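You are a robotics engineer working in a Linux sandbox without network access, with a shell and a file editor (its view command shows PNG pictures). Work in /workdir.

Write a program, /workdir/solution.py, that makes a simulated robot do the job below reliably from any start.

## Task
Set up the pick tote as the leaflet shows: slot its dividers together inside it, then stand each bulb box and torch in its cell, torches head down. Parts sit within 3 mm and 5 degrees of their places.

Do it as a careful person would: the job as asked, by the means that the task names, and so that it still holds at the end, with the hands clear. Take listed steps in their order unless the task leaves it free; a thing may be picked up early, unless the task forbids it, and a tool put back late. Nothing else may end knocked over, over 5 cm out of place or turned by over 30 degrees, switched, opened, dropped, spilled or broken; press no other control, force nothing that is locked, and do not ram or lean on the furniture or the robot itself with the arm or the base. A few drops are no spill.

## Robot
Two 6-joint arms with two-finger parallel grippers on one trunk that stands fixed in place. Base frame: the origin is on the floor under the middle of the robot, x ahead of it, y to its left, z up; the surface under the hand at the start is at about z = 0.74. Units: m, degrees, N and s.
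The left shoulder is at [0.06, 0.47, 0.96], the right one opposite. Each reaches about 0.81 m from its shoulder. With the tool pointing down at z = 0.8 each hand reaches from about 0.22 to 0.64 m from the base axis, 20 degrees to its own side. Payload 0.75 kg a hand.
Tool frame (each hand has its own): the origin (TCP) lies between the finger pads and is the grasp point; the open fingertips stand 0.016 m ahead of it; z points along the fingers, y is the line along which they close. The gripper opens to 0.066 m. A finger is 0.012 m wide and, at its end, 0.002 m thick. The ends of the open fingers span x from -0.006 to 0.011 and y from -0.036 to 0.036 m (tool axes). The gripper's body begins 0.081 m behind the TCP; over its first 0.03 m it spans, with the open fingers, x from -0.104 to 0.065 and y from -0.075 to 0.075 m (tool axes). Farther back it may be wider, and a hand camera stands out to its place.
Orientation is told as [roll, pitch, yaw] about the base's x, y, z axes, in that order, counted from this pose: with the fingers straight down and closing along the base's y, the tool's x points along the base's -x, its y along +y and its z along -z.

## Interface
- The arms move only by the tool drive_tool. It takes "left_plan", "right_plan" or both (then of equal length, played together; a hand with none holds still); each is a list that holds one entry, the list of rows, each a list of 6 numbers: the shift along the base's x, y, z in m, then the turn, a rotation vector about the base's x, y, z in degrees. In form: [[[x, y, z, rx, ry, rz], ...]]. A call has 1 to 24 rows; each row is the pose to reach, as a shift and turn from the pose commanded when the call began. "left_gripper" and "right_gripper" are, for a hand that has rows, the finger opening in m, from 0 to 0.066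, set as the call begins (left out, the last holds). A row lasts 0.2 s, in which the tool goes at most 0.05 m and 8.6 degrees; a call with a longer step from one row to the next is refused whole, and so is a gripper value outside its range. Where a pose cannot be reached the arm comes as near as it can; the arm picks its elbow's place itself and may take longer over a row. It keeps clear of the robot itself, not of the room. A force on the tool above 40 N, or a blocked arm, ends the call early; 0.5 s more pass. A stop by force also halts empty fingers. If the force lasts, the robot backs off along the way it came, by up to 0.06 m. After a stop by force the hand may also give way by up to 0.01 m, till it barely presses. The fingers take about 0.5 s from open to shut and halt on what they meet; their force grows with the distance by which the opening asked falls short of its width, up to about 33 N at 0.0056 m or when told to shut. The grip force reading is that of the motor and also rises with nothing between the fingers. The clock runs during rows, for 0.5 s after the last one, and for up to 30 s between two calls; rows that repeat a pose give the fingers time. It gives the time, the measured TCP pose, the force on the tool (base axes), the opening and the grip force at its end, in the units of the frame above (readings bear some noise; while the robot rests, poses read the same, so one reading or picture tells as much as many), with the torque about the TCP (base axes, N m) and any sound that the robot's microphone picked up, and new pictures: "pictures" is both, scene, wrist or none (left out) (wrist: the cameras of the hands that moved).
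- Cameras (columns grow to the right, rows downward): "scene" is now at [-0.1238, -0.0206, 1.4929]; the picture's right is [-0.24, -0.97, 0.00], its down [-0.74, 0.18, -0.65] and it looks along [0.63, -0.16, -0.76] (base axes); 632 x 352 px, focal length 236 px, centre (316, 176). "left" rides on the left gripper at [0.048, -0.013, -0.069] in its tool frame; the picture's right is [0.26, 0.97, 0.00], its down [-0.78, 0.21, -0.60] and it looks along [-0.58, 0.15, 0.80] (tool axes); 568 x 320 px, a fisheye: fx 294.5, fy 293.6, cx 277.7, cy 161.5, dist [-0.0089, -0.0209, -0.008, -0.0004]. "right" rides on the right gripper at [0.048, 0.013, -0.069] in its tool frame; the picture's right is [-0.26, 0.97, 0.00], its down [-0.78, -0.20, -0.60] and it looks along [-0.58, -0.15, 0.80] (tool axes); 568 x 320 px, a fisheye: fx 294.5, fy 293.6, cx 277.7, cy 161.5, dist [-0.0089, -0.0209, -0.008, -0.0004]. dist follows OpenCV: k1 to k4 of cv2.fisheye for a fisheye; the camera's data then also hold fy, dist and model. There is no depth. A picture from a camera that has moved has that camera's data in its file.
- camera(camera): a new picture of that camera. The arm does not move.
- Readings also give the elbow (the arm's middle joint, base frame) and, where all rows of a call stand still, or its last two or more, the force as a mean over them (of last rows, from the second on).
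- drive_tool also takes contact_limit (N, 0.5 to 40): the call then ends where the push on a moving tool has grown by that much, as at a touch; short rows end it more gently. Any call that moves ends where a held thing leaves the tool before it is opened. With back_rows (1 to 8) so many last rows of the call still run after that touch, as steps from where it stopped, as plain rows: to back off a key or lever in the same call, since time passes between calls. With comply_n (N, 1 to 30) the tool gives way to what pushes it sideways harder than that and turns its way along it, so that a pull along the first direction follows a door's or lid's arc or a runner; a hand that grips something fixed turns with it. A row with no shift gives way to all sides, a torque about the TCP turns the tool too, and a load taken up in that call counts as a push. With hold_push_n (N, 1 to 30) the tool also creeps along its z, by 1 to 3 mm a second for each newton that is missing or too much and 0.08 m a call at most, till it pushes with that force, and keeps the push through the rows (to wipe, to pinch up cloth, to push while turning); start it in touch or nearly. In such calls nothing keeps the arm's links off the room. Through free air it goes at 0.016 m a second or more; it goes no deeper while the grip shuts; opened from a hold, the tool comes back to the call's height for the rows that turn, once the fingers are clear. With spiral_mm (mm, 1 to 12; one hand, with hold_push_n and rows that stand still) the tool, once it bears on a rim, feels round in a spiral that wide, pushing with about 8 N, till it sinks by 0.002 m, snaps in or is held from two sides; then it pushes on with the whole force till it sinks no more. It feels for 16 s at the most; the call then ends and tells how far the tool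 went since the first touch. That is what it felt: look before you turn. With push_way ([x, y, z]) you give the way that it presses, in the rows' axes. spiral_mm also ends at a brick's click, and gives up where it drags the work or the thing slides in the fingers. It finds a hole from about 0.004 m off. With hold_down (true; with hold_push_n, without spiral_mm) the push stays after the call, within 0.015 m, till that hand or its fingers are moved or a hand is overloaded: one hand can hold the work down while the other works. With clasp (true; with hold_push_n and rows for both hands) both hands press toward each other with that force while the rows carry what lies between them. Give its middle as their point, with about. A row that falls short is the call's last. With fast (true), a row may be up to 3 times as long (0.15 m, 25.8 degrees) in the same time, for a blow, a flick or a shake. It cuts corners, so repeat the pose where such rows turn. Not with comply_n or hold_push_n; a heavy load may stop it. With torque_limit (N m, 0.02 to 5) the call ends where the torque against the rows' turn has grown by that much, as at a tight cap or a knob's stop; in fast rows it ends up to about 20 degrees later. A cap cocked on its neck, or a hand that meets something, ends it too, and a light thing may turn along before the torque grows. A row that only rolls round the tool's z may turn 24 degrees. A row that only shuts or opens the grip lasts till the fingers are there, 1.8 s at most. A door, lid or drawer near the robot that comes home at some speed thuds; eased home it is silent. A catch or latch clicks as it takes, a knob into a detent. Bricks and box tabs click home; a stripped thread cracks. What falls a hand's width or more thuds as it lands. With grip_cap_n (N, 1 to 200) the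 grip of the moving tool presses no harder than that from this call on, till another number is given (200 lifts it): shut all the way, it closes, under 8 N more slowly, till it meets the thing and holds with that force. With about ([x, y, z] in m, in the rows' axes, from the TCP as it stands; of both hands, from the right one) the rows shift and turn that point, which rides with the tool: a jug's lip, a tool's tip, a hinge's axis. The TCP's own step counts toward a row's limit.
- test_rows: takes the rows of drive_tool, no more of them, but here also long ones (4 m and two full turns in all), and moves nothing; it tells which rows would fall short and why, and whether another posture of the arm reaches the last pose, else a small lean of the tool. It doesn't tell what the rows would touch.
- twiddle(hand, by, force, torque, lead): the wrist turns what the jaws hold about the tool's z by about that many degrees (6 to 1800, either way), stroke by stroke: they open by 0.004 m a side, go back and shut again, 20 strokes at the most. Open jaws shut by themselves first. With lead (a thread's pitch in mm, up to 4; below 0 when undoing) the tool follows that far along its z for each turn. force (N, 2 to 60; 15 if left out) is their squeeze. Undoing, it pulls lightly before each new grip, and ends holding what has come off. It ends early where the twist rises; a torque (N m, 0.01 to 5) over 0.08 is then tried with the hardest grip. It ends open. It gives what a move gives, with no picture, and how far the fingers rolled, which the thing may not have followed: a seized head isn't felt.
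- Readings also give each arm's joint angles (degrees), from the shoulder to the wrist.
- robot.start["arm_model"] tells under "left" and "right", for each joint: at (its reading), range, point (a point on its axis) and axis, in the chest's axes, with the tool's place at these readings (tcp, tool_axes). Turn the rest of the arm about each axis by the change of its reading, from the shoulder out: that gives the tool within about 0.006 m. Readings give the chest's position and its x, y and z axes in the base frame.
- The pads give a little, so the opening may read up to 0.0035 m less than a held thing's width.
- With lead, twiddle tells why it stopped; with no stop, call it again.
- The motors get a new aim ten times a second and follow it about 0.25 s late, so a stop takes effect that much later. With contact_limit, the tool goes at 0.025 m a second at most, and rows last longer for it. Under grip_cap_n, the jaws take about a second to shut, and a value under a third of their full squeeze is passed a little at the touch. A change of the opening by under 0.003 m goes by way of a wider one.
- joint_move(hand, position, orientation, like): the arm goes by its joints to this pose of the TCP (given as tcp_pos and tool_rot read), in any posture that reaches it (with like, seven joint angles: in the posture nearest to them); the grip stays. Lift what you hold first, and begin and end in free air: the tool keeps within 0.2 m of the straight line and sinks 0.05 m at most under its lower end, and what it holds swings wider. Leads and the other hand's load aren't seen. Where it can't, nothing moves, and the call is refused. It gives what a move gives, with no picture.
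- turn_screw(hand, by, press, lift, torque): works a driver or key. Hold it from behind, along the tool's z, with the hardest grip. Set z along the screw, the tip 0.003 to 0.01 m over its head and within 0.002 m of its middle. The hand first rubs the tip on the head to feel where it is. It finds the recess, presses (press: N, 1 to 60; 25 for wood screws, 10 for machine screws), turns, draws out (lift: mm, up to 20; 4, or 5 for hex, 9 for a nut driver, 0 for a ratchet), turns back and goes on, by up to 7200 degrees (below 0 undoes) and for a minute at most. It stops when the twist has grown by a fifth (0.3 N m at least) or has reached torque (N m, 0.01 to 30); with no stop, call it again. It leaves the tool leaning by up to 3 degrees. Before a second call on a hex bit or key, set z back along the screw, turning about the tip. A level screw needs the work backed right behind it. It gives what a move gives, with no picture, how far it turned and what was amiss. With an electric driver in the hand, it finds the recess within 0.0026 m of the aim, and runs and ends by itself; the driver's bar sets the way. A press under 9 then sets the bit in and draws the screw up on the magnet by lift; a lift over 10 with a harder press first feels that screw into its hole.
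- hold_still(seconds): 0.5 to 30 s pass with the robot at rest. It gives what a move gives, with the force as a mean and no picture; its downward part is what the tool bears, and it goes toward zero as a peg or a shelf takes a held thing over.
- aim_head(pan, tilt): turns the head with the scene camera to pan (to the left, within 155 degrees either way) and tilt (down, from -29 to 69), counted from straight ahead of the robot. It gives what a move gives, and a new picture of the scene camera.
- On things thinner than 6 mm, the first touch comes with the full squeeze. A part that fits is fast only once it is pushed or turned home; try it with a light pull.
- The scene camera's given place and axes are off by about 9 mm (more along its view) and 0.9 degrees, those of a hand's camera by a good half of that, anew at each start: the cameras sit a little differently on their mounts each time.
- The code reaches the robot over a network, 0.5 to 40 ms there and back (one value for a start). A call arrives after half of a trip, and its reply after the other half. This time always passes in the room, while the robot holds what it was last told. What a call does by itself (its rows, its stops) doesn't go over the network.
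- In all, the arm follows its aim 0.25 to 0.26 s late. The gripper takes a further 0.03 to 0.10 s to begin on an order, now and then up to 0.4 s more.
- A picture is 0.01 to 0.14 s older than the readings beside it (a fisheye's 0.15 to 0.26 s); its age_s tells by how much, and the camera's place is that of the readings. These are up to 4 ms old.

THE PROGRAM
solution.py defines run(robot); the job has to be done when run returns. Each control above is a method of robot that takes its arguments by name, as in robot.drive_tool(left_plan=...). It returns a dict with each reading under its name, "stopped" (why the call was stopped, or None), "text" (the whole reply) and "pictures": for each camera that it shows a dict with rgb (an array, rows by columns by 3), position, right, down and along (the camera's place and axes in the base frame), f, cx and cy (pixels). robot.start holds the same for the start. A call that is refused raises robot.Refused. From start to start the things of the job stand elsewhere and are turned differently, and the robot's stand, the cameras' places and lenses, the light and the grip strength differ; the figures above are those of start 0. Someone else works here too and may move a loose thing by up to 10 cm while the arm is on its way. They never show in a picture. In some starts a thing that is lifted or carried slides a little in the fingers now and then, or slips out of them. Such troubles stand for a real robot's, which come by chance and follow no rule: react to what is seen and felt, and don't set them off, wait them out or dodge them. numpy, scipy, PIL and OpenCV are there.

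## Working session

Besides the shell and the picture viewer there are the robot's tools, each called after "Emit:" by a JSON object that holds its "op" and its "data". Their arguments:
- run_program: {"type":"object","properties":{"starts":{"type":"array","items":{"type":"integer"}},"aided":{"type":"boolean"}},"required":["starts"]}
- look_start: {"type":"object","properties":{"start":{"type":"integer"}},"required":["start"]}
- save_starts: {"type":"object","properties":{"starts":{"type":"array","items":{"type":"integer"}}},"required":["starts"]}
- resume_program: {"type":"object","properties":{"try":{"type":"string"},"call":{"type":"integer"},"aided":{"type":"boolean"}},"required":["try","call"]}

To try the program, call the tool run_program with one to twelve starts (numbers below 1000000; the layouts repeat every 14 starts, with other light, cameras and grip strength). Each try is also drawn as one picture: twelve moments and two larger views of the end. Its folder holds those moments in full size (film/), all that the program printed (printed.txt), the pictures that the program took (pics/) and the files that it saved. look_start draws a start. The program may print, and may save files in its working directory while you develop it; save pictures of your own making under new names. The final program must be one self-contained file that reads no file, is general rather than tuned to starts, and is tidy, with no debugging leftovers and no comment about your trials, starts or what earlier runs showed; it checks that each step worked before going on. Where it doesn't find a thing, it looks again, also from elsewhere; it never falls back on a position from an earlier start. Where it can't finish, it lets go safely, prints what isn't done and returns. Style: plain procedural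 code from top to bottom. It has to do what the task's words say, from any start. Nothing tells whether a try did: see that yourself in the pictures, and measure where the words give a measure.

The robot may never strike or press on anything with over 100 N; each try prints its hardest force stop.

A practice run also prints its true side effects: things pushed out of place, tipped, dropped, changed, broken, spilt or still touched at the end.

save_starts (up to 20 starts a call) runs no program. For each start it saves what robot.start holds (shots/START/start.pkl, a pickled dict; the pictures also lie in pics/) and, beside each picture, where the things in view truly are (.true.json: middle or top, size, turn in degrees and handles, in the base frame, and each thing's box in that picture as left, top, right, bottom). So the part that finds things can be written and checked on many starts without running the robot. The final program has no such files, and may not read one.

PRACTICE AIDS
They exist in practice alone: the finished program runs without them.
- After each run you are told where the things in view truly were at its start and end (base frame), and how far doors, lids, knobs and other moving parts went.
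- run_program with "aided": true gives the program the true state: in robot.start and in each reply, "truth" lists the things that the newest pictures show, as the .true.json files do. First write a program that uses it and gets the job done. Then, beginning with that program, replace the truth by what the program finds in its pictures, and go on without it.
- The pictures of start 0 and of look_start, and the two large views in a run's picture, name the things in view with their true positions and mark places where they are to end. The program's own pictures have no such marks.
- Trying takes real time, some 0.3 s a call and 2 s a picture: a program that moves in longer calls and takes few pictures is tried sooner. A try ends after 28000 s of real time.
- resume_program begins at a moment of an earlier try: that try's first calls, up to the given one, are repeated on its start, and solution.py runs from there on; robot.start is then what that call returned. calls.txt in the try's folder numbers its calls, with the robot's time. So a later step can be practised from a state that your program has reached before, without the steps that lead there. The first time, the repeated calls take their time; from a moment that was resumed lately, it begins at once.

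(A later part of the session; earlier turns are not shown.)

```bash
cd /workdir && cat m/i_plan.py m/k_task.py
```

```text
# ---------------------------------------------------------------- planning grips

def grip_poses(alongs, heights, angles, short_by=0.0):
    """Tool poses in a thing's frame. The fingers close along its x and are tilted about that line."""
    y, z, angle = np.array(list(itertools.product(alongs, heights, angles)), float).T
    return shift(0, y, z) @ spin("x", angle) @ spin("z", 90) @ TOOL_DOWN @ shift(*(-PAD - short_by * UP))


FROM_ABOVE = range(-72, 73, 12)
SIDEWAYS = [side * angle for side in (-1, 1) for angle in (78, 90, 102, 114, 126, 138, 150)]
GRIPS = dict(box=np.vstack([grip_poses([0], (0.083, 0.072, 0.06), FROM_ABOVE), grip_poses([0], (0.07, 0.047), SIDEWAYS),
                            grip_poses([0], (0.083, 0.047, 0.018), SIDEWAYS + [-54, -42, -30, 30, 42, 54], 0.009)]),
             torch=np.vstack([grip_poses([0], (0.092, 0.08, 0.066), FROM_ABOVE), grip_poses([0], (0.085, 0.07, 0.054), SIDEWAYS),
                              grip_poses([0], (0.054,), SIDEWAYS + [-66, -54, -42, 42, 54, 66], 0.004)]),
             long=grip_poses((-0.018, 0.018), [0.041], range(-48, 49, 8)),
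             short=grip_poses((-0.03, -0.022, 0.022, 0.03), [0.041], range(-48, 49, 8)))
TURNS = dict(box=np.arange(0, 360, 90), torch=np.arange(0, 360, 15), long=np.array([0, 180]), short=np.array([0, 180]))
FINGER_PLAY = (0.02, 0.013, 0.007)
BACK_OFF = 0.06
REGRIP_COST, HOPELESS = 1.8, 20
DRAG_OPENING, DRAG_DEPTH = 0.02, 0.009


def tool_costs(arm, room, thickness, tools):
    """How awkward each tool pose is for gripping or letting go; infinite where it is out of reach or blocked."""
    stages = np.stack([tools, tools @ shift(z=-BACK_OFF), shift(z=BACK_OFF) @ tools])
    joints = joints_for(arm["hand"], stages, arm["calibration"])
    spare, swing = joint_room(joints).min(0), np.abs(joints - joints[0]).max((0, 2))
    costs = np.full(len(tools), np.inf)
    some = np.nonzero((spare > 0) & (swing < 50))[0]
    stages, joints, tools = stages[:, some], joints[:, some], tools[some]
    narrow, wide = finger_points(thickness + FINGER_PLAY[2]), finger_points(thickness + FINGER_PLAY[0])
    blocked = touches(room, tools, narrow, 1) | touches(room, tools, HAND_POINTS, 3) | arm_touches(room, arm, joints[0])
    for way in (0.02, 0.04, BACK_OFF):
        blocked |= touches(room, tools @ shift(z=-way), np.vstack([narrow[::2], HAND_TIPS]), 1)
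    costs[some] = (np.where(blocked, np.inf, 0) + 0.4 * ((180 - lean(tools)) / 45) ** 2 + 2 * tools[:, 2, 1] ** 2
                   + ramp(spare[some], 16, 0) ** 2 + ramp(swing[some], 20, 50) + 0.8 * ramp(joints[..., 2].min(0), 60, 24) ** 2
                   + 1.0 * touches(room, tools, narrow, 3) + 0.3 * touches(room, tools, wide, 4)
                   + 1.0 * touches(room, tools, HAND_POINTS, 7) + 0.3 * touches(room, tools, HAND_POINTS, 15))
    return costs


def blind_cost(kind, grips):
    """A box that the hand's camera sees only from one end could tilt in the fingers unnoticed."""
    eye = carried(grips, camera_mount("right", NOMINAL)[None, :3, 3] * [1, 0, 1])[:, 0]
    return 0.5 * ramp(length(eye[:, :2]), 0.044, 0.03) * (kind == "box")


def grip_costs(arm, room, kind, poses, grips, slant=0.78, skew=0):
    """For each pose of a thing and each grip, the cost with the best of the thing's equal turns, and that turn."""
    turns = spin("z", TURNS[kind] + skew)
    turned = poses[:, None] @ turns
    upward = turned[..., 2, :3]
    node, turn, grip = np.nonzero((upward @ grips[:, :3, 2].T < -0.17) & (np.abs(upward @ grips[:, :3, 1].T) < slant))
    costs = np.full(turned.shape[:2] + (len(grips),), np.inf)
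    if len(node):
        costs[node, turn, grip] = tool_costs(arm, room, THICKNESS[kind] + abs(skew) / 3000, turned[node, turn] @ grips[grip])
    return costs.min(1) + blind_cost(kind, grips) + abs(skew) / 9, turns[costs.argmin(1)]


def resting_spots(thing, things, room):
    """Free, level places where a thing can be put down between two grips."""
    board = of_kind(things, "board")
    if thing["kind"] in DIVIDERS:
        stands = [board[0]["pose"] @ shift(x, y) for kind, x, y in STANDS if "long" == kind or thing["kind"] == kind]
        return np.reshape([pose for pose in stands if not inside(things, carried(pose, 0.035 * UP[None]), -0.01)[0]], (-1, 4, 4))
    ground, centres = height_map(board), np.mgrid[0.27:0.66:0.02, -0.56:0.57:0.02].reshape(2, -1).T
    centres = centres[np.argsort(length((centres - board[0]["pose"][:2, 3] * [0.8, 0]) * [1, 0.6]))]
    postures = [(0, 0, roll) for roll in ((0, 22, 45, 68) if thing["kind"] == "box" else (0,))]
    postures += [(turn, 90 if thing["kind"] == "box" else 94, turn + 90) for turn in range(0, 360, 30)]
    spots = []
    for posture in postures:
        poses = lying_poses(thing, ground, np.array([(x, y, 0, *posture) for x, y in centres]))
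        footprint = carried(poses, np.vstack([thing["shape"]["corners"] * [1.35, 1.35, 1.05], thing["shape"]["points"][::6]])) * [1, 1, 0]
        free = depth_under(room, footprint, 18).max(1) - 0.018 - depth_under(ground, footprint, 0).min(1) < 0.002
        for _ in range(22):
            if free.any():
                spots.append(poses[free.argmax()])
                free &= length(centres - centres[free.argmax()]) > 0.075
    return np.reshape(spots, (-1, 4, 4))


def stopovers(arms, things, thing):
    """Resting spots for this kind of thing, and the cost of each for each arm and grip."""
    room = height_map(things)
    spots = resting_spots(thing, things, room)
    table = np.stack([grip_costs(arm, room, thing["kind"], spots, GRIPS[thing["kind"]], 0.1)[0] for arm in arms], 1)
    return spots, table + 0.3 * (lean(spots) > 45)[:, None, None]


def plan_moves(arms, things, thing, spots, table, aside=False):
    """A plan for each place that is open to the thing: the poses on the way with the cost left from each, and the first grip.

    The last resort is to put it back. With aside, the plans only lead to a resting spot.
    """
    kind, room = thing["kind"], height_map(without(things, thing))
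    skews = (0, -11, 11, -22, 22) if kind == "box" else (0,)
    picks = [[grip_costs(arm, room, kind, thing["pose"][None], GRIPS[kind], skew=skew) for arm in arms] for skew in skews]
    pick_costs = np.array([[costs[0] for costs, _ in row] for row in picks]) + thing["grudge"]
    plans = []
    for goal in goal_poses(things, thing):
        direct = onward = 1.5 * np.array([grip_costs(arm, room, kind, goal[None], GRIPS[kind])[0][0] for arm in arms])
        for _ in range(3):
            values = np.minimum(REGRIP_COST + (table + onward).min((1, 2)), 30)
            detour = (table + values[:, None, None]).min(0, initial=np.inf)
            onward = np.minimum(direct, detour)
        total = pick_costs + (detour if aside else onward)
        skew, hand, grip = np.unravel_index(total.argmin(), total.shape)
        plans.append(dict(thing=thing, cost=total.min(), arm=arms[hand], grip=picks[skew][hand][1][0, grip] @ GRIPS[kind][grip],
                          choice=(hand, grip), way=None, poses=np.vstack([goal[None], spots, thing["pose"][None]]),
                          values=np.r_[np.inf if aside else 0, values, 40]))
    return plans


def plan_put(arm, things, plan):
    """The pose on the way in which the held thing is best put down, and whether that is its place; None if there is none."""
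    thing, poses = arm["load"], plan["poses"]
    costs, turns = grip_costs(arm, height_map(without(things, thing)), thing["kind"], poses, inverse(arm["in_hand"])[None])
    total = costs[:, 0] * np.where(plan["values"] == 0, 1.5, 1) + 0.3 * (lean(poses) > 45) + plan["values"]
    best = total.argmin()
    return (poses[best] @ turns[best, 0], best == 0, best) if np.isfinite(total[best]) else None


def goal_poses(things, thing):
    """The places in the tote where this thing belongs and that aren't taken by another."""
    floor = of_kind(things, "tote")[0]["pose"] @ shift(z=FLOOR_Z - BOARD_Z)
    places = dict(long=[floor], short=[floor @ shift(y=y) @ spin("z", 90) for y in (PITCH, 0, -PITCH)])
    for kind, x, colours in ROWS:
        places[kind] = [floor @ shift(x, (1.5 - k) * PITCH) for k, colour in enumerate(colours) if colour == thing["colour"]]
    taken = [other["pose"][:3, 3] for other in of_kind(without(things, thing), thing["kind"]) if other["placed"]]
    return [goal for goal in places[thing["kind"]] if all(length(goal[:3, 3] - point) > 0.02 for point in taken)]


def plan_clearing(arms, things, plan, ways):
    """A plan that sets aside a neighbour which is in the way of another plan; None if there is none."""
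    thing = plan["thing"]
    for other in of_kind(without(things, thing), *ITEMS):
        if not other["placed"] and length(middle(other) - middle(thing)) < 0.2:
            rest = without(things, other)
            freed = min(p["cost"] for p in plan_moves(arms, rest, thing, *ways))
            if freed < min(plan["cost"] - 1.8, HOPELESS) or plan["cost"] > HOPELESS and plan_drag(arms, rest, thing, ways):
                clearing = plan_moves(arms, things, other, *stopovers(arms, things, other), aside=True)[0]
                if clearing["cost"] < HOPELESS:
                    return clearing
    return None


def plan_drag(arms, things, thing, ways):
    """A plan that draws a lying thing, under the fingertips, toward where it can be gripped; None if there is none."""
    if lean(thing["pose"]) < 60 or thing["drags"] >= 5:
        return None
    others = without(things, thing)
    room, top, points = height_map(others), height_map([thing]), carried(thing["pose"], thing["shape"]["points"])
    allowed = np.maximum(depth_under(room, points, 4), 0.004) + 0.003
    yaw, tilt = np.array(list(itertools.product(range(0, 360, 12), (15, 25, 35, 43, 51, -15, -25, -35, -43, -51)))).T
    slanted = spin("z", yaw) @ spin("y", tilt) @ TOOL_DOWN @ shift(-PAD[0], 0, -FINGER[0, 0])
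    plans = []
    for reach, turn in itertools.product((0.05, 0.1, 0.15, 0.2), range(0, 360, 15)):
        way = spin("z", turn)[:3, 0] * reach
        gains = [length(middle(thing) - SHOULDER[hand]) - length(middle(thing) + way - SHOULDER[hand]) for hand in HANDS]
        if max(gains) < 0.025 or (depth_under(room, points + np.linspace(0, way, 20)[:, None], 4) > allowed).any():
            continue
        onward = min(p["cost"] for p in plan_moves(arms, others, dict(thing, pose=shift(*way) @ thing["pose"]), *ways))
        tools = shift(*(middle(thing) - 0.01 * unit(way) * (thing["kind"] == "box"))) @ slanted
        tools = shift(z=depth_under(top, carried(tools, finger_points(DRAG_OPENING)), 0).max(1)) @ tools
        for arm, gain in zip(arms, gains):
            costs = sum(tool_costs(arm, room, DRAG_OPENING - FINGER_PLAY[0], shift(*step) @ tools) for step in (0 * way, way))
            plans.append(dict(thing=thing, arm=arm, grip=inverse(thing["pose"]) @ tools[costs.argmin()], way=way,
                              cost=costs.min() + min(onward, 10) + 12 * (reach - gain) + 100 * (gain < 0.025)))
    return min((plan for plan in plans if plan["cost"] < HOPELESS), key=lambda plan: plan["cost"], default=None)


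def next_move(arms, things, waiting):
    """Shares out the places among alike things at the least cost, and returns the plan for the most awkward thing, or None."""
    options, ways = [], stopovers(arms, things, waiting[0])
    for colour in sorted({thing["colour"] for thing in waiting}):
        plans = [plan_moves(arms, things, thing, *ways) for thing in waiting if thing["colour"] == colour]
        shares = itertools.permutations(range(len(plans[0])), len(plans))
        share = min(shares, key=lambda share: sum(min(row[k]["cost"], 50) for row, k in zip(plans, share)))
        options += [row[k] for row, k in zip(plans, share)]
    for plan in sorted(options, key=lambda plan: -plan["cost"]):
        first = plan["cost"] > HOPELESS and plan_drag(arms, things, plan["thing"], ways)
        first = first or plan["cost"] > 3 and plan_clearing(arms, things, plan, ways)
        if first or plan["cost"] < HOPELESS:
            return first or plan
    return None


# ---------------------------------------------------------------- the job

ORDER = DIVIDERS + ITEMS
MOST_MOVES = 60
NAMES = dict(long="long divider", short="short divider", box="{} bulb box", torch="{} torch")
SWEEP = [(x, y, 0.78) for y in (-0.45, -0.2, 0.05, 0.3, 0.5) for x in (0.33, 0.56)]


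def name_of(thing):
    return NAMES[thing["kind"]].format(thing["colour"])


def make_way(arms, arm, things):
    for other in without(arms, arm):
        park(other, things)


def survey(arms):
    """Finds the kit and calibrates both arms against it. Returns the things and the views, the head's first, or None."""
    for pan, tilt in ((0, 48), (0, 56), (-20, 48), (20, 48), (0, 40)):
        found = find_kit(arms[0]["robot"].aim_head(pan=pan, tilt=tilt)["pictures"]["scene"])
        if found:
            things, views = found[0] + find_surroundings(found[1], found[0]), [found[1]]
            for arm in arms:
                make_way(arms, arm, things)
                views += calibrate_arm(arm, things) or [None]
            if all(views):
                return things, views
            make_way(arms, None, things)
    return None


def look_at(arms, things, point, earlier, distance=0.2):
    """A hand's view of a point, from a direction that the earlier views don't have; none if no hand gets there."""
    seen_from = [unit(point - view["pose"][:3, 3]) for view in earlier if view["lens"] is not None and cropped(view, point, 0.03)]
    others, best = [thing for thing in obstacles(things, None) if not inside([thing], point[None], -0.01)[0]], None
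    for arm, reach in itertools.product(arms, (distance, distance + 0.07, distance + 0.15)):
        joints, ways = viewpoints(arm, things, point, reach)
        if len(joints):
            novelty = np.min([length(ways - way) for way in seen_from + [-UP, UP]], 0)
            merits = (np.minimum(novelty, 0.6) - 3 * reach - 0.001 * np.abs(joints - arm["joints"]).max(1)
                      - (cast(others, point, -ways)[0] < reach))
            if best is None or merits.max() > best[0]:
                best = merits.max(), arm, joints[merits.argmax()]
    if best is None:
        return []
    _, arm, joints = best
    make_way(arms, arm, things)
    travel(arm, things, joints, **{arm["hand"] + "_gripper": WIDE_OPEN})
    return [look(arm, things)]


def locate(item, arms, things, head):
    """Searches for a box or torch: from the head, round its last place, then all over the table. Adds it to things if found."""
    make_way(arms, None, things)
    views = [glance(arms[0], head)]
    for points in ([], [] if item["pose"] is None else [middle(item)] * 2, SWEEP):
        for point in points:
            views += look_at(arms, things, np.array(point), views, 0.28)
        if search_item(item, views, things):
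            for _ in range(2):
                views += look_at(arms, things + [item], middle(item), views)
            if search_item(item, views, things):
                things.append(item)
                return True
    return False


def find_tote(arms, things, head):
    """Searches for the tote round its last place, with the head camera."""
    view, tote = glance(arms[0], head), of_kind(things, "tote")[0]
    patches = scene_patches([tote] + [thing for thing in things if thing["placed"]], view["pose"][:3, 3])
    to_tote = inverse(tote["pose"])
    patches.update(points=carried(to_tote, patches["points"]), normals=patches["normals"] @ to_tote[:3, :3].T)
    x, y = tote["pose"][:2, 3, None] + np.arange(-0.12, 0.13, 0.02)
    move_tote(things, search_flat(view, patches, BOARD_Z, x, y, heading(tote["pose"]) + np.arange(-30, 31, 15))[0])
    follow_tote(view, things, 5, (3, 2, 2))


def misfit(thing, things):
    """How far a thing is from the nearest of its places, as a share of what is allowed."""
    shares = [9.0]
    for goal in goal_poses(things, thing):
        error = inverse(goal) @ thing["pose"]
        period = dict(long=180, short=180, box=90, torch=1e-6)[thing["kind"]]
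        turn = abs((heading(error) + period / 2) % period - period / 2)
        centre = error[:3, 3] + (error[:3, 2] - UP) * HEIGHT[thing["kind"]] / 2
        shares.append(max(length(centre) / 0.003, np.hypot(turn, lean(error)) / 5))
    return min(shares)


def set_down(plan, things, head):
    """Puts the load in its place, or else on the way there. Returns None, or what went wrong last."""
    arm, trouble = plan["arm"], None
    for _ in range(6):
        target = plan_put(arm, things, plan) if holds(arm) else None
        if target is None:
            break
        base = of_kind(things, "tote" if target[1] else "board")[0]
        earlier, trouble = trouble, put(arm, things, base, inverse(base["pose"]) @ target[0])
        arm["watched"] = False
        park(arm["other"], things)
        if arm["load"] is None:
            return trouble or earlier
        print("  put:", trouble)  #DBG
        if trouble == "the tote was moved":
            before = base["pose"]
            find_tote([arm], things, head)
            plan["poses"][0] = base["pose"] @ inverse(before) @ plan["poses"][0]
        elif trouble == "it doesn't go in":
            plan["values"][target[2]] = np.inf
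    return trouble or "there is no room to put it down"


def empty_hand(arm, things):
    """After a failure: lowers what the hand still holds onto what lies under it, and lets go."""
    thing = arm["load"]
    if thing is None:
        return
    thing["astray"] = True
    if holds(arm):
        room = height_map(without(things, thing))
        drop = depth_under(room, carried(thing["pose"], thing["shape"]["corners"]), 0).max()
        glide(arm, shift(z=drop) @ tool_pose(arm), 0.15, free=False)
        let_go(arm, widest_opening(things, thing, tool_pose(arm)))
    arm["load"] = None


def move(plan, arms, things, head):
    """Carries out a plan, and checks where the thing has come to rest."""
    arm, thing = plan["arm"], plan["thing"]
    print("PLAN", name_of(thing), thing["pose"][:3, 3], "lean %d" % lean(thing["pose"]), arm["hand"], "cost %.1f tilt %d" % (plan["cost"], 180 - lean(thing["pose"] @ plan["grip"])), "slant %.2f" % (thing["pose"] @ plan["grip"])[2, 1], plan["way"])  #DBG
    make_way(arms, arm, things)
    trouble = reach_for(plan, things, head)
    if plan["way"] is not None:
        thing["drags"] += 1
        if not trouble:
            drag(plan, things)
        return
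    trouble = trouble or pick(plan, things) or set_down(plan, things, head)
    empty_hand(arm, things)
    print("DONE", trouble, thing["placed"], "misfit %.2f" % misfit(thing, things))  #DBG
    if trouble:
        print(f"The {name_of(thing)}: {trouble}.")
        thing["grudge"] = thing["grudge"] + np.zeros((len(arms), len(GRIPS[thing["kind"]])))
        thing["grudge"][plan["choice"]] += 0.7
    if thing["placed"] and misfit(thing, things) > 0.75:
        thing["placed"] = False


def inspect_tote(arms, things):
    """Looks at the tote from several sides, and marks the parts that are not in their places."""
    tote, views = of_kind(things, "tote")[0], []
    for y in (0.04, -0.04, 0.0):
        before = tote["pose"]
        new = look_at(arms, things, carried(tote["pose"], np.array([[0, y, 0.09]]))[0], views, 0.25)
        views = [dict(view, pose=tote["pose"] @ inverse(before) @ view["pose"]) for view in views] + new
    for thing in [thing for thing in things if thing["placed"]]:
        thing["astray"] = not find_again(thing, views, things)
        print("CHECK", name_of(thing), thing["astray"], "misfit %.2f" % misfit(thing, things))  #DBG
        thing["placed"] = not thing["astray"] and misfit(thing, things) < 0.9


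def set_up_tote(arms, things, parts, head):
    searches = 0
    for _ in range(MOST_MOVES):
        for item in of_kind(parts, *ITEMS):
            if item["astray"] and searches < 20:
                searches, item["placed"], things[:] = searches + 1, False, without(things, item)
                item["astray"] = not locate(item, arms, things, head)
        if all(part["placed"] for part in parts):
            inspect_tote(arms, things)
        kinds = [kind for kind in ORDER if not all(part["placed"] for part in of_kind(parts, kind))]
        if not kinds:
            return
        groups = [[thing for thing in of_kind(things, kind) if not thing["placed"]] for kind in (kinds[:1] if kinds[0] in DIVIDERS else kinds)]
        plan = next(filter(None, (next_move(arms, things, waiting) for waiting in groups if waiting)), None)
        if plan is not None:
            move(plan, arms, things, head)
        elif searches >= 20 or not any(item["astray"] for item in of_kind(parts, *ITEMS)):
            return


def run(robot):
    arms = [make_arm(robot, hand) for hand in HANDS]
    for arm, other in zip(arms, arms[::-1]):
        arm["other"] = other
        take_aim(arm, PARKED.astype(float))
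    set_fingers(arms[0], 0); print("EMPTY", arms[0]["opening"])  #DBG
    scene = survey(arms)
    if scene is None:
        print("Nothing is done: the kit was not found, or the arms could not be calibrated against it.")
        return
    things, views = scene
    items = make_items()
    find_items(items, views, things)
    parts = of_kind(things, *DIVIDERS) + items
    try:
        set_up_tote(arms, things, parts, views[0])
    except robot.Refused as refusal:
        print("The robot refused a move:", refusal)
    for arm in arms:
        empty_hand(arm, things)
        park(arm, things)
    undone = [name_of(part) for part in parts if not part["placed"]]
    print("Not in place: " + ", ".join(undone) + "." if undone else "The tote is set up.")
```

```bash
cd /workdir && cat m/g_survey.py && cat dev.py dbg.py lg.sh
```

```text
# ---------------------------------------------------------------- finding the kit and calibrating the arms

KIT = ("table", "board", "tote", "long", "short")
HEAD_DOUBT = spread(9, 9, 12, 1, 1, 1)


def make_kit(pose):
    return ([make_thing("table", table_shape(), pose), make_thing("board", board_shape(), pose),
             make_thing("tote", tote_shape(), pose @ shift(TOTE_AHEAD))]
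            + [make_thing(kind, long_shape() if kind == "long" else short_shape(), pose @ shift(x, y), "yellow" if kind == "long" else "white")
               for kind, x, y in STANDS])


def head_view(picture):
    view = make_view(picture)
    view["clear"] = cv2.erode(view["clear"], np.ones((7, 7)), borderValue=0)
    return view


def board_colour(view, things):
    """The board's colour in this view, from the pixels that should show it."""
    pixels = np.stack(np.mgrid[0:view["clear"].shape[1]:6, 0:view["clear"].shape[0]:6], -1).reshape(-1, 2)
    pixels = pixels[view["clear"][pixels[:, 1], pixels[:, 0]] > 0]
    x, y = pixels[cast(things, view["pose"][:3, 3], rays_of(view, pixels))[1] == TINT["board"]].T
    return view["image"][y, x]


def search_flat(view, patches, z, xs, ys, yaws):
    """The place on the table where these patches agree best with the view, and the share of them that agrees."""
    maps, to_camera = agreement_maps(view, patches["point_tints"], 1.0), inverse(view["pose"])

    def score(places, maps=maps):
        poses = to_camera @ flat_poses(places, z)
        return colour_score(view, maps, patches, poses) / length(poses[:, :3, 3]) ** 2

    guesses = np.array(list(itertools.product(xs, ys, yaws)), float)
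    place, value = anneal(score, guesses, np.diag([0.012, 0.012, 5]), 9)
    whole = score(place[None], {tint: np.ones_like(maps[tint]) for tint in maps})
    return flat_poses(place, z), value / max(whole[0], 1e-9)


def find_kit(picture):
    """The kit as the head camera sees it, and that view set right against it; None if the kit isn't in the picture."""
    view = head_view(picture)
    things = make_kit(shift(0.45, 0, BOARD_Z))
    classify(view, neutral_colour(board_colour(view, things)))
    patches = scene_patches(things, view["pose"][:3, 3])
    patches["points"] = patches["points"] - things[0]["pose"][:3, 3]
    pose, share = search_flat(view, patches, BOARD_Z, np.arange(0.33, 0.6, 0.03), np.arange(-0.33, 0.34, 0.03), (-12, 0, 12))
    print("kit", pose[:3, 3].round(4), heading(pose), share)  #DBG
    if share < 0.35:
        return None
    things = make_kit(pose)
    fit_edges(view, [view], things, things, HEAD_DOUBT, (4, 3, 2, 2))
    classify(view, neutral_colour(board_colour(view, things)))
    return things, view


def find_surroundings(view, things):
    """The leaflet, the tape gun and the label feeder, which the arms have to keep clear of."""
    x, y = things[0]["pose"][:2, 3]
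    found = []
    for kind, shape, xs, ys, yaws in (("leaflet", leaflet_shape(), (0.15, 0.4), (-0.35, 0.35), (-15, 0, 15)),
                                      ("gun", tape_gun_shape(), (0.0, 0.4), (-0.75, -0.42), range(-180, 180, 20)),
                                      ("feeder", feeder_shape(), (0.0, 0.3), (0.45, 0.7), (0,))):
        pose, share = search_flat(view, shape, TABLE_Z, x + np.arange(*xs, 0.025), y + np.arange(*ys, 0.025), yaws)
        print(kind, pose[:3, 3].round(4), heading(pose), share)  #DBG
        if share > 0.12:
            found.append(make_thing(kind, shape, pose, "blue" if kind == "gun" else None))
            fit_edges(found[-1], [view], found[-1:], things + found, spread(8, 8, 0.1, 0.05, 0.05, 2), (3, 2))
    return found


def fit_fingers(arm, views):
    """Finds how the camera sits on the hand, from the outline that the open fingers have in all of its pictures."""
    view = dict(views[0], pose=camera_mount(arm["hand"], NOMINAL))
    brightest = np.max([v["image"].max(2) for v in views], 0)
    labels = cv2.connectedComponents((brightest > 0.68 * np.median(brightest[:60])).astype(np.uint8))[1]
    outline = cv2.GaussianBlur((labels == np.bincount(labels[:60].ravel())[1:].argmax() + 1) * np.float32(150), (0, 0), 1.5)
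    view["clear"] = cv2.erode(view["clear"], np.ones((7, 7)), borderValue=0)
    tips = make_thing("fingers", make_shape(finger_parts(WIDE_OPEN, FINGER[:2])), np.eye(4))
    things = [make_thing("fingers", make_shape(finger_parts(WIDE_OPEN)), np.eye(4)),
              make_thing("backdrop", make_shape([block(-3, 3, -3, 3, 0.2, 0.3, "white")]), np.eye(4))]
    prior, doubt = view["pose"], np.diag(DOUBT[MOUNT] ** 2)
    for image, reaches in ((outline, (70, 50, 35, 20, 10, 5)), (brightest, (4, 2, 2))):
        view["image"] = np.dstack([image] * 3)
        agree, expected, weight = fit_edges(view, [view], [tips], things, doubt, reaches, prior)
    print("fingers", arm["hand"], agree, expected, (offset(view["pose"], prior) * [1e3, 1e3, 1e3, 57, 57, 57]).round(2))  #DBG
    if agree < 0.6 * expected:
        return False
    arm["mounts"] = [(view["pose"], weight @ inverse(np.eye(6) + spread(0.15, 0.15, 0.15, 0.05, 0.05, 0.05) @ weight))]
    calibrate(arm)
    return True


def raw_view(arm):
    """A picture from the hand, once the arm has come to rest."""
    take_reply(arm, arm["robot"].hold_still(seconds=0.5))
    if arm["robot"].start.get("truth") is not None: reply = arm["robot"].camera(camera=arm["hand"]); return dict(make_view(reply["pictures"][arm["hand"]]), joints=arm["joints"], truth=reply.get("truth"))  #DBG
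    return dict(make_view(arm["robot"].camera(camera=arm["hand"])["pictures"][arm["hand"]]), joints=arm["joints"])


def place_view(arm, view):
    """Puts a hand camera's view where the arm's model has it, and returns the covariance of that pose."""
    poses, slopes = camera_slopes(arm["hand"], view["joints"][None], arm["calibration"])
    view["pose"] = arm["fix"] @ poses[0]
    return slopes[0] @ arm["doubt"] @ slopes[0].T + 1.5 * MODEL_NOISE


def anchor(arm, view, things):
    """Fits a hand camera's view to the kit and, if it fits well, adds it to the arm's calibration."""
    doubt = place_view(arm, view)
    prior, landmarks = view["pose"], of_kind(without(things, arm["load"]), "board", "tote", "long", "short")
    blur = 294 * np.sqrt(np.trace(doubt[3:, 3:]) + np.trace(doubt[:3, :3]) / 0.25 ** 2)
    starts = [prior]
    if blur > 4:
        search_camera(view, of_kind(things, *KIT), doubt)
        starts = [shift(y=y) @ view["pose"] for y in (0, -0.003, 0.003)]
    fits = []
    for start in starts:
        view["pose"] = start
        fits.append((*fit_edges(view, [view], landmarks, things, doubt, (5, 4, 3, 2, 2) if blur > 4 else (4, 3, 2), prior), view["pose"]))
        if fits[-1][0] > 0.85 * fits[-1][1]:
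            break
    agree, expected, weight, view["pose"] = max(fits, key=lambda fit: fit[0] / (fit[1] + 1))
    good = agree > (max(150, 0.62 * expected) if blur > 4 else max(30, 0.5 * expected))
    print("   anchor", arm["hand"], "blur %.1f" % blur, [f[:2] for f in fits], (offset(view["pose"], prior) * [1e3, 1e3, 1e3, 57, 57, 57]).round(2), good)  #DBG
    if not good:
        view["pose"] = prior
    elif all(np.abs(joints - view["joints"]).max() > 12 for joints, _, _ in arm["sights"]):
        alone = nudge(view["pose"], np.linalg.solve(weight + 1e-3 * inverse(doubt), np.linalg.solve(doubt, offset(view["pose"], prior))))
        arm["sights"].append((view["joints"], alone, weight))
        calibrate(arm)
    return good


def viewpoints(arm, things, target, distance):
    """Joints from which the hand camera sees the target past the fingers, and the direction in which it looks."""
    yaw, pitch, roll = np.array(list(itertools.product(range(0, 360, 20), (-35, -20, -5, 10), (-25, 0, 25)))).T
    tools = spin("z", yaw) @ spin("y", pitch) @ spin("x", roll) @ TOOL_DOWN
    mount = camera_mount(arm["hand"], arm["calibration"])
    sight = mount[:3, :3] @ unit(np.array([0, -0.27, 1]))
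    tools[:, :3, 3] = target - tools[:, :3, :3] @ (mount[:3, 3] + distance * sight)
    joints = joints_for(arm["hand"], tools, arm["calibration"])
    room = height_map(without(things, arm["load"]))
    good = (joint_room(joints) > 3) & (tools[:, 2, 3] > 0.86 + arm["margin"] / 1000) & (tools[:, 0, 3] > 0.18)
    good &= ~touches(room, tools, np.vstack([HAND_POINTS, finger_points(WIDE_OPEN)]), arm["margin"]) & ~arm_touches(room, arm, joints)
    return joints[good], tools[good, :3, :3] @ sight


def calibration_views(arm, things, spots):
    """Pictures of these spots on the board, from postures that differ as much as they can."""
    views = []
    for x, y, distance in spots:
        joints, _ = viewpoints(arm, things, carried(things[0]["pose"], np.array([[x, y, 0.02]]))[0], distance)
        joints = joints[np.abs(joints[:, 5]) < 130]
        if len(joints):
            before = np.array([view["joints"] for view in views] + [PARKED])
            novelty = length((joints[:, None] - before) * [1, 1, 1, 1, 1, 0.35]).min(1)
            travel(arm, things, joints[novelty.argmax()], **{arm["hand"] + "_gripper": WIDE_OPEN})
            views.append(raw_view(arm))
    return views


def calibrate_arm(arm, things):
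    """Measures the arm against the kit. Returns the views that it took, or None if that failed."""
    side = SIDE[arm["hand"]]
    spots = [(0, 0.04 * side, 0.3), (0, 0, 0.26), (0.02, 0.08 * side, 0.25), (-0.02, -0.03 * side, 0.3),
             (0, 0.15 * side, 0.28), (0.05, 0.25 * side, 0.33), (-0.03, 0.27 * side, 0.3)]
    for _ in range(3):
        views = calibration_views(arm, things, spots + RANDOM.normal(0, 0.01, (len(spots), 3)))
        arm.update(calibration=NOMINAL, sights=[], mounts=[])
        if len(views) > 3 and fit_views(arm, things, views):
            arm["margin"] = 14
            return views
    return None


def fit_views(arm, things, views):
    if not fit_fingers(arm, views):
        return False
    for view in views:
        place_view(arm, view)
        mask_fingers(view, camera_mount(arm["hand"], arm["calibration"]), WIDE_OPEN)
    arm["neutral"] = neutral_colour(np.vstack([board_colour(view, things) for view in views]))
    for view in views:
        classify(view, arm["neutral"])
    missed = [view for view in views if not anchor(arm, view, things)]
    missed = [view for view in missed if not anchor(arm, view, things)]
    for view in views:
        place_view(arm, view)
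    return len(missed) <= 2 and len(views) - len(missed) > 3
import build,pickle,json,time,sys,os
open('/workdir/_lib.py','w').write(build.source())
from _lib import *
import _lib as L
np.set_printoptions(precision=2,suppress=True,linewidth=190)
def grid(ims,cols,out='view/a.png'):
    h=max(i.shape[0] for i in ims);w=max(i.shape[1] for i in ims)
    ims=[cv2.copyMakeBorder(i,0,h-i.shape[0],0,w-i.shape[1],0) for i in ims]
    while len(ims)%cols: ims.append(np.zeros_like(ims[0]))
    cv2.imwrite(out,np.vstack([np.hstack(ims[i:i+cols]) for i in range(0,len(ims),cols)]))
CALS=pickle.load(open('/workdir/cal.pkl','rb'))
def oldcal(s,h):
    x=CALS[s,h]; return np.r_[x[:6],x[24:30],x[6:9]/1000,np.radians(x[9:12]),x[30:33]/1000,np.radians(x[33:35]),0,x[35:37]/1000]
def oldview(s,h,r):
    v=make_view(r['pictures'][h]); v['joints']=joints_for(h,read_tool(h,r)); v['pose']=camera_pose(h,v['joints'],oldcal(s,h)); v['hand']=h; v['w']=r[h+'_grip_width']
    mask_fingers(v,camera_mount(h,oldcal(s,h)),v['w']); return v
def truth(s): return json.load(open(f'/workdir/shots/{s%14}/pics/000_scene.true.json'))['things']
NAMES={'candle bulb box':('box','blue'),'oven bulb box':('box','orange'),'fridge bulb box':('box','purple'),'red pocket torch':('torch','red'),'green pocket torch':('torch','green')}
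def true_kit(s):
    b=[t for t in truth(s) if t['name']=='tote kit board'][0]['centre']; B=shift(b[0],b[1],BOARD_Z)
    return [make_thing('table',table_shape(),B),make_thing('board',board_shape(),B),make_thing('tote',tote_shape(),B@shift(TOTE_AHEAD))]+[make_thing(k,long_shape() if k=='long' else short_shape(),B@shift(x,y)) for k,x,y in STANDS]
def true_items(s):
    out=[]
    for t in truth(s):
        if t['name'] in NAMES:
            k,c=NAMES[t['name']]; P=shift(*t['centre'])@spin('z',t['yaw'])@shift(z=-HEIGHT[k]/2)
            out.append(dict(make_thing(k,(box_shape if k=='box' else torch_shape)(c),P,c),tilt=t['tilt'],centre=np.array(t['centre']),yaw=t['yaw']))
    return out
import glob,io,contextlib
def survey(s):
    log=pickle.load(open(sorted(glob.glob(f'/workdir/runs/01[12]_start{s}/log.pkl'))[-1],'rb'))
    K=make_kit(log['kit']); sv=log['sv']; sv['image']=sv['image'].astype(np.float32); classify(sv,neutral_colour(board_colour(sv,K))); V=[sv]
    for h in HANDS:
        for v in log[h]['views']: v['image']=v['image'].astype(np.float32); classify(v,log[h]['neutral']); V.append(v)
    return log,K,V
def compare(s,K,items):
    M=true_kit(s)[1]['pose']@inverse(K[1]['pose']); out=[]
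    for t in true_items(s):
        c=[(length(carried(M,middle(i)[None])[0]-t['centre']),i) for i in items if i['colour']==t['colour'] and i['pose'] is not None]
        if not c: out.append(t['colour']+' MISSING'); continue
        d,i=min(c,key=lambda a:a[0]); dy=((heading(M@i['pose'])-t['yaw']+45)%90-45) if t['kind']=='box' and t['tilt']<3 else 0
        out.append('%s %.0fmm t%d/%d y%d f%.1f'%(t['colour'][:3],d*1e3,t['tilt'],lean(i['pose']),dy,i.get('fit',0)))
    return out
def found_things(s):
    k=pickle.load(open(f'/workdir/view/k{s}.pkl','rb')); K=make_kit(k[1][2]); SH=dict(leaflet=leaflet_shape,gun=tape_gun_shape,feeder=feeder_shape)
    return K+[make_thing(kk,SH[kk]() if kk in SH else (box_shape if kk=='box' else torch_shape)(c),P,c) for kk,c,P in k[7:]]
_SH={}
def shape_of(k,c):
    if (k,c) not in _SH:
        _SH[k,c]=(box_shape if k=='box' else torch_shape)(c) if k in('box','torch') else dict(table=table_shape,board=board_shape,tote=tote_shape,long=long_shape,short=short_shape,leaflet=leaflet_shape,gun=tape_gun_shape,feeder=feeder_shape)[k]()
    return _SH[k,c]
def state(run,n):
    r,s=run.split('_'); fs=sorted(glob.glob('/workdir/runs/%03d_start%s/st/*.pkl'%(int(r),s))); d=pickle.load(open(fs[n-1 if n>0 else n],'rb'))
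    things=[dict(t,drags=0,shape=shape_of(t['kind'],t['colour'])) for t in d['things']]; arm=d['arm']; arm['load']=things[d['load'][0]] if d['load'] else None
    v=d['view']; v['image']=v['image'].astype(np.float32); classify(v,arm['neutral']); v['sides']=[dict(x,image=x['image'].astype(np.float32)) for x in d.get('sides',[])]; return arm,v,things
def nstates(run):
    r,s=run.split('_'); return len(glob.glob('/workdir/runs/%03d_start%s/st/*.pkl'%(int(r),s)))
def servo_log(run):
    out=[]
    with open(run+'/servo.pkl','rb') as f:
        while f.peek(): out.append(pickle.load(f))
    return out
def draw(view,things,targets=None,s=2,gamma=0.7):
    im=cv2.resize((255*(np.clip(view['image'],0,255)/255)**gamma).astype(np.uint8)[...,::-1],None,fx=s,fy=s,interpolation=cv2.INTER_CUBIC)
    e=expected_edges(view,targets or things,things); off,w=find_edges(view,e,2)
    for u,o,ww in zip(e['pixels'],off,w): cv2.circle(im,tuple(((u+0.5)*s-0.5).round().astype(int).tolist()),1,(0,255,0) if ww>0 and abs(o)<0.9 else (0,0,255),-1)
    return im
import builtins,pickle,time,os
if os.path.exists('solution.py') and 'runs' in os.getcwd():
    _log=open('dbg.txt','w',buffering=1)
    def print(*a,**k): builtins.print(*a,file=_log,**k)
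np.set_printoptions(precision=2,suppress=True,linewidth=190)
U=np.array([1e3,1e3,1e3,57.3,57.3,57.3])
def slim(v): return {k:(v[k].astype(np.float16) if k=='image' else v[k]) for k in v if k not in('looks','depth')}
_N=[0]
def small(v): return dict(slim(v),image=v['image'].round().astype(np.uint8))
def dbg_state(arm,view,things,sides=()):
    _N[0]+=1; print('  look',_N[0],arm['hand'],'t=%.0f'%arm['reply']['time_s'],arm['joints'].round(0),'w %.4f'%arm['opening'])
    if 'runs' not in os.getcwd(): return
    os.makedirs('st',exist_ok=True)
    pickle.dump(dict(view=small(view),sides=[small(v) for v in sides],arm={k:arm[k] for k in arm if k not in('robot','reply','load','other')},load=[i for i,t in enumerate(things) if t is arm['load']],things=[{k:t[k] for k in t if k not in('shape','views')} for t in things]),open('st/%03d.pkl'%_N[0],'wb'))
def dbg_show(view,things,sides=()):
    if sides and 'runs' in os.getcwd(): cv2.imwrite('st/%03d.jpg'%(_N[0]-1),draw(sides[0],things,[t for t in things if t['kind']!='table'],s=2))
    if 'runs' in os.getcwd(): cv2.imwrite('st/%03d.jpg'%_N[0],draw(view,things,[t for t in things if t['kind']!='table'],s=2))
def dbg_servo(arm,path,way,speed,free,stopped):
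    if 'runs' in os.getcwd():
        with open('servo.pkl','ab') as f: pickle.dump(dict(hand=arm['hand'],path=path,way=way,speed=speed,free=free,stopped=stopped,aim=arm['aim'],joints=arm['joints'],known=arm['aim_known'],servo=arm['servo'].copy(),load=arm['load'] and arm['load']['kind']),f)
#!/bin/bash
# lg.sh RUNDIR : short log
grep -v "search\|anchor .*True\|settle\|track\|^kit\|^leaflet\|^gun\|^feeder\|^fingers" $1/dbg.txt | cut -c1-${2:-150}
```

```bash
cd /workdir && cat m/d_vision.py | sed -n 60,248p; ls runs | tail -22; cat runs/016_*/dbg.txt | grep "^   tote" | awk '{split($2,a,"/"); if (a[2]>=60) h[int(a[1]/a[2]*10)]++; else l++} END {for (k=0;k<=10;k++) print k, h[k]; print "few",l}'
```

```text
        pixels = to_pixels(view, carried(inverse(mount), outline))
        cv2.fillConvexPoly(clear, cv2.convexHull(pixels.round().astype(np.int32)), 0)
    view["clear"] = view["clear"] & cv2.erode(clear, np.ones((7, 7)), borderValue=0)


# ---------------------------------------------------------------- fitting shapes to edges

SHAPE_ERROR = 0.0003


def expected_edges(view, targets, things):
    """Points on the targets' edges that this view should show, with the change of colour across each."""
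    eye = view["pose"][:3, 3]
    edges = np.vstack([t["shape"]["edges"] @ t["pose"][:3, :3].T + [t["pose"][:3, 3], *np.zeros((3, 3))] for t in targets])
    facing = np.einsum("nij,nj->ni", edges[:, 2:], eye - edges[:, 0]) > 0
    sharp = (edges[:, 2] * edges[:, 3]).sum(1) < 0.93
    edges = edges[(facing[:, 0] != facing[:, 1]) | (facing[:, 0] & sharp)]
    ends = project(view, np.stack([edges[:, 0], edges[:, 0] + edges[:, 1]]))
    spans = length(ends[1] - ends[0]) * sample(view["clear"], np.linspace(*ends, 5)).any(0)
    marks = np.arange(1.0, spans.sum(), np.clip(spans.sum() / 800, 2.5, 5))
    piece = np.searchsorted(np.cumsum(spans), marks)
    points = edges[piece, 0] + edges[piece, 1] * ((np.cumsum(spans)[piece] - marks) / spans[piece])[:, None]
    pixels = project(view, points)
    keep = sample(view["clear"], pixels) > 0
    points, pixels, along = points[keep], pixels[keep], unit(project(view, points + 0.01 * edges[piece, 1]) - pixels)[keep]
    across = along[:, ::-1] * [-1, 1]
    probes = pixels + np.array([-1.3, -0.15, 0.15, 1.3])[:, None, None] * across
    depth, _, colour, _ = cast(things, eye, rays_of(view, probes.reshape(-1, 2)))
    depth, colour = depth.reshape(4, -1), colour.reshape(4, -1, 3)
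    change = colour[2] - colour[1]
    contrast = length(change) / (colour[1] + colour[2] + 20).mean(1)
    distance = length(points - eye)
    keep = np.abs(depth[1:3].min(0) - distance) < 0.001 + 0.012 * distance
    if "any_colour" in view:
        keep, contrast = keep & (contrast > 0), np.full(len(keep), 0.3)
    keep &= (contrast > 0.2) & (length(colour[0] - colour[1]) < 8) & (length(colour[3] - colour[2]) < 8)
    return dict(points=points[keep], pixels=pixels[keep], along=along[keep], across=across[keep],
                change=unit(change[keep]), contrast=contrast[keep])


def edge_profiles(view, edges, reach):
    """Pixel by pixel across each expected edge point: how far off an edge of the right colours lies, and how strong it is."""
    steps = np.arange(-reach - 2.0, reach + 3)
    grid = (edges["pixels"][:, None, None] + steps[:, None, None] * edges["across"][:, None, None]
            + np.array([-1.2, 0, 1.2])[:, None] * edges["along"][:, None, None])
    colour = sample(view["image"], grid).mean(2)
    change = colour[:, 2:] - colour[:, :-2]
    slope = length(change) if "any_colour" in view else np.einsum("nsk,nk->ns", change, edges["change"])
    strength = slope / (colour[:, 1:-1].mean(2) + 12) * (sample(view["clear"], grid[:, 1:-1, 1]) > 0)
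    before, top, after, strength = slope[:, :-2], slope[:, 1:-1], slope[:, 2:], strength[:, 1:-1]
    fine = np.clip(0.5 * (before - after) / np.minimum(before - 2 * top + after, -1e-6), -0.6, 0.6)
    return steps[2:-2] + fine, strength * (top >= before) * (top > after) * (strength > 0.07)


def find_edges(view, edges, reach):
    """For each expected edge point, how many pixels across it the edge lies, and how sure that is."""
    offsets, strength = edge_profiles(view, edges, reach)
    score = np.minimum(strength / (0.6 * edges["contrast"][:, None]), 1) * np.exp(-1.4 * (offsets / (reach + 0.5)) ** 2)
    best = np.arange(len(score)), score.argmax(1)
    return offsets[best], np.minimum(strength[best] / 0.3, 1)


def edge_slopes(view, edges, pivot):
    """How the edge points move across themselves in the picture when they are nudged about the pivot."""
    points = edges["points"]
    slopes = ((project(view, points + 1e-5 * np.eye(3)[:, None]) - edges["pixels"]) * edges["across"]).sum(-1).T / 1e-5
    return np.hstack([slopes, np.cross(points - pivot, slopes)])


def fit_edges(mover, views, targets, things, doubt, reaches, prior=None):
    """Moves a thing or a view till the targets' edges lie on those in the pictures.

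    doubt is the covariance of the mover's pose about prior. Returns the number of edge points that agree, the number
    expected, and the weight (inverse covariance) that the pictures give to the pose.
    """
    prior = mover["pose"] if prior is None else prior
    sign, hold = -1 if "image" in mover else 1, inverse(doubt)
    for reach in reaches:
        found = []
        for view in views:
            edges = expected_edges(view, targets, things)
            found.append(np.c_[(*find_edges(view, edges, reach), sign * edge_slopes(view, edges, mover["pose"][:3, 3]))])
        found = np.vstack(found)
        slack = np.hypot(1, SHAPE_ERROR * length(found[:, 2:5]))
        error, sure, slopes, step = found[:, 0] / slack, found[:, 1], found[:, 2:] / slack[:, None], np.zeros(6)
        for k in range(6):
            scale = max(0.6, reach / 2.5 * 0.75 ** k)
            trust = sure / (1 + ((error - slopes @ step) / scale) ** 2) ** 2 / (2 * scale) ** 2
            weight = (slopes.T * trust) @ slopes
            step = np.linalg.solve(weight + hold, (slopes.T * trust) @ error + hold @ offset(prior, mover["pose"]))
        mover["pose"] = nudge(mover["pose"], step)
    return int(((sure > 0) & (np.abs(error - slopes @ step) < 0.9)).sum()), len(error), weight


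# ---------------------------------------------------------------- searching by colour

HUES = dict(red=(-22, 7), orange=(9, 25), wood=(25, 38.5), yellow=(38.5, 58), green=(85, 165), blue=(196, 236), purple=(244, 300))
LOOKS = list(HUES) + ["dark", "grey", "bright"]

# How well a pixel of each look agrees with a surface of each tint.
AGREES = dict(tote=dict(dark=1, grey=-0.5, bright=-1, wood=-1, yellow=-1),
              board=dict(grey=1, bright=0.6, dark=-1, wood=-1, yellow=-1),
              wood=dict(wood=1, grey=-0.7, bright=-0.3, dark=-0.2),
              white=dict(bright=1, grey=0.2, wood=-1, yellow=-1, dark=-0.3),
              yellow=dict(yellow=1, grey=-0.7, bright=-0.7, dark=-0.7, wood=-0.5),
              black=dict(dark=0.7, grey=-0.5, bright=-0.7, wood=-0.7, red=-0.5, green=-0.5),
              handle=dict(blue=1, grey=-0.5, bright=-0.5, wood=-0.7, dark=-0.3),
              tape=dict(wood=0.1, grey=-0.5, blue=-0.5),
              paper=dict(bright=1, grey=-0.3, wood=-1, dark=-0.3),
              **{name: {name: 1, "wood": -0.7, "grey": -0.4, "bright": -0.3, "dark": -0.2}
                 for name in ("blue", "orange", "purple", "red", "green")})
AGREEMENT = np.array([[AGREES[tint.split("_")[0]].get(look, 0) for look in LOOKS] for tint in COLOURS], np.float32)


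def ramp(value, low, high):
    return np.clip((value - low) / (high - low), 0, 1)


def neutral_colour(pixels):
    """The colour of the grey board among these pixels."""
    pixels = pixels[(pixels.max(1) < 1.15 * pixels.min(1)) & (pixels.max(1) > 70)]
    return np.median(pixels, 0) if len(pixels) > 20 else np.full(3, 110.0)


def classify(view, neutral):
    """Stores for each pixel how much it has of each look."""
    image = (view["image"] / neutral * [0.975, 1, 0.985]).astype(np.float32)
    hue, saturation, value = cv2.split(cv2.cvtColor(image, cv2.COLOR_RGB2HSV))
    hue = np.where(hue > 320, hue - 360, hue) - 12 * (saturation - 0.6)
    colourful = ramp(saturation * value / (value + 0.06), 0.24, 0.37)
    looks = [colourful * ramp(hue, low - 1.5, low + 1.5) * ramp(hue, high + 1.5, high - 1.5) for low, high in HUES.values()]
    dark = np.maximum(ramp(value, 0.7, 0.55), ramp(image[..., 2] / (image[..., 0] + 0.01), 1.07, 1.13) * ramp(value, 1.1, 0.9))
    bright = ramp(value, 1.2, 1.4)
    looks += [(1 - colourful) * share for share in (dark, (1 - dark) * (1 - bright), (1 - dark) * bright)]
    view["looks"], view["neutral"] = np.stack(looks, -1) * view["clear"][..., None], neutral


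def agreement_maps(view, tints, blur=0.0):
    maps = {tint: view["looks"] @ AGREEMENT[tint] for tint in np.unique(tints)}
    return {tint: cv2.GaussianBlur(image, (0, 0), blur) if blur else image for tint, image in maps.items()}


def colour_score(view, maps, patches, poses):
    """For each pose of the patches in the camera's frame, the area that agrees with the picture less the area that doesn't."""
    poses = poses.astype(np.float32)
    local = carried(poses, patches["points"].astype(np.float32))
    facing = np.maximum(-(unit(local) * (patches["normals"].astype(np.float32) @ poses[:, :3, :3].swapaxes(1, 2))).sum(-1), 0)
    pixels, weight = to_pixels(view, local), facing * patches["patch"]
    return sum((sample(image, pixels[:, patches["point_tints"] == tint]) * weight[:, patches["point_tints"] == tint]).sum(1)
               for tint, image in maps.items())


def anneal(score, guesses, jitter, rounds=8, keep=12, brood=8):
    """Random search from a population of guesses. jitter is a square root of the first round's covariance."""
    values = score(guesses)
    for k in range(rounds):
        best = np.argsort(-values)[:keep]
        children = np.repeat(guesses[best], brood, 0)
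        children += RANDOM.normal(size=children.shape) @ jitter.T * 0.75 ** k * RANDOM.uniform(0.3, 1.3, (len(children), 1))
        guesses, values = np.vstack([guesses[best], children]), np.r_[values[best], score(children)]
    return guesses[values.argmax()], values.max()


def flat_poses(places, z):
    return shift(places[..., 0], places[..., 1], z) @ spin("z", places[..., 2])


def scene_patches(things, eye):
    """Patches of the things, in the world frame, that are not hidden from this eye. Small things count for more."""
    points = np.vstack([carried(t["pose"], t["shape"]["points"]) for t in things])
    normals = np.vstack([t["shape"]["normals"] @ t["pose"][:3, :3].T for t in things])
    tints = np.concatenate([t["shape"]["point_tints"] for t in things])
    area = np.concatenate([np.full(len(t["shape"]["points"]), t["shape"]["patch"]) for t in things])
    seen = cast(things, eye, unit(points - eye))[0] > length(points - eye) - 0.003
    return dict(points=points[seen], normals=normals[seen], point_tints=tints[seen], patch=np.sqrt(area[seen]))


def search_camera(view, things, doubt):
    """Moves the view, within its doubt, to where the colours of the things agree best with the picture."""
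    prior, root = view["pose"], np.linalg.cholesky(doubt)
    patches = scene_patches(things, prior[:3, 3])
    fair = 0.7 * view["clear"].astype(np.float32)
    steps, scale = np.vstack([np.zeros(6), RANDOM.normal(size=(400, 6))]), 0.6
    for blur in (5.0, 1.5):
        maps = {tint: image - fair for tint, image in agreement_maps(view, patches["point_tints"], blur).items()}
        step, _ = anneal(lambda s: colour_score(view, maps, patches, inverse(nudge(prior, s @ root.T))) - 0.003 * (s * s).sum(1),
                         steps, scale * np.eye(6), 7)
        steps, scale = step + 0.15 * RANDOM.normal(size=(60, 6)), 0.15
    view["pose"] = nudge(prior, root @ step)
014_start2
015_start0
015_start1
015_start12
015_start13
015_start2
015_start5
016_start12
016_start17
016_start18
016_start20
016_start21
016_start22
016_start23
016_start24
016_start25
017_start18
017_start22
017_start23
017_start32
017_start4
017_start9
0 6
1 18
2 49
3 13
4 4
5 24
6 106
7 323
8 355
9 92
10 
few 294
```

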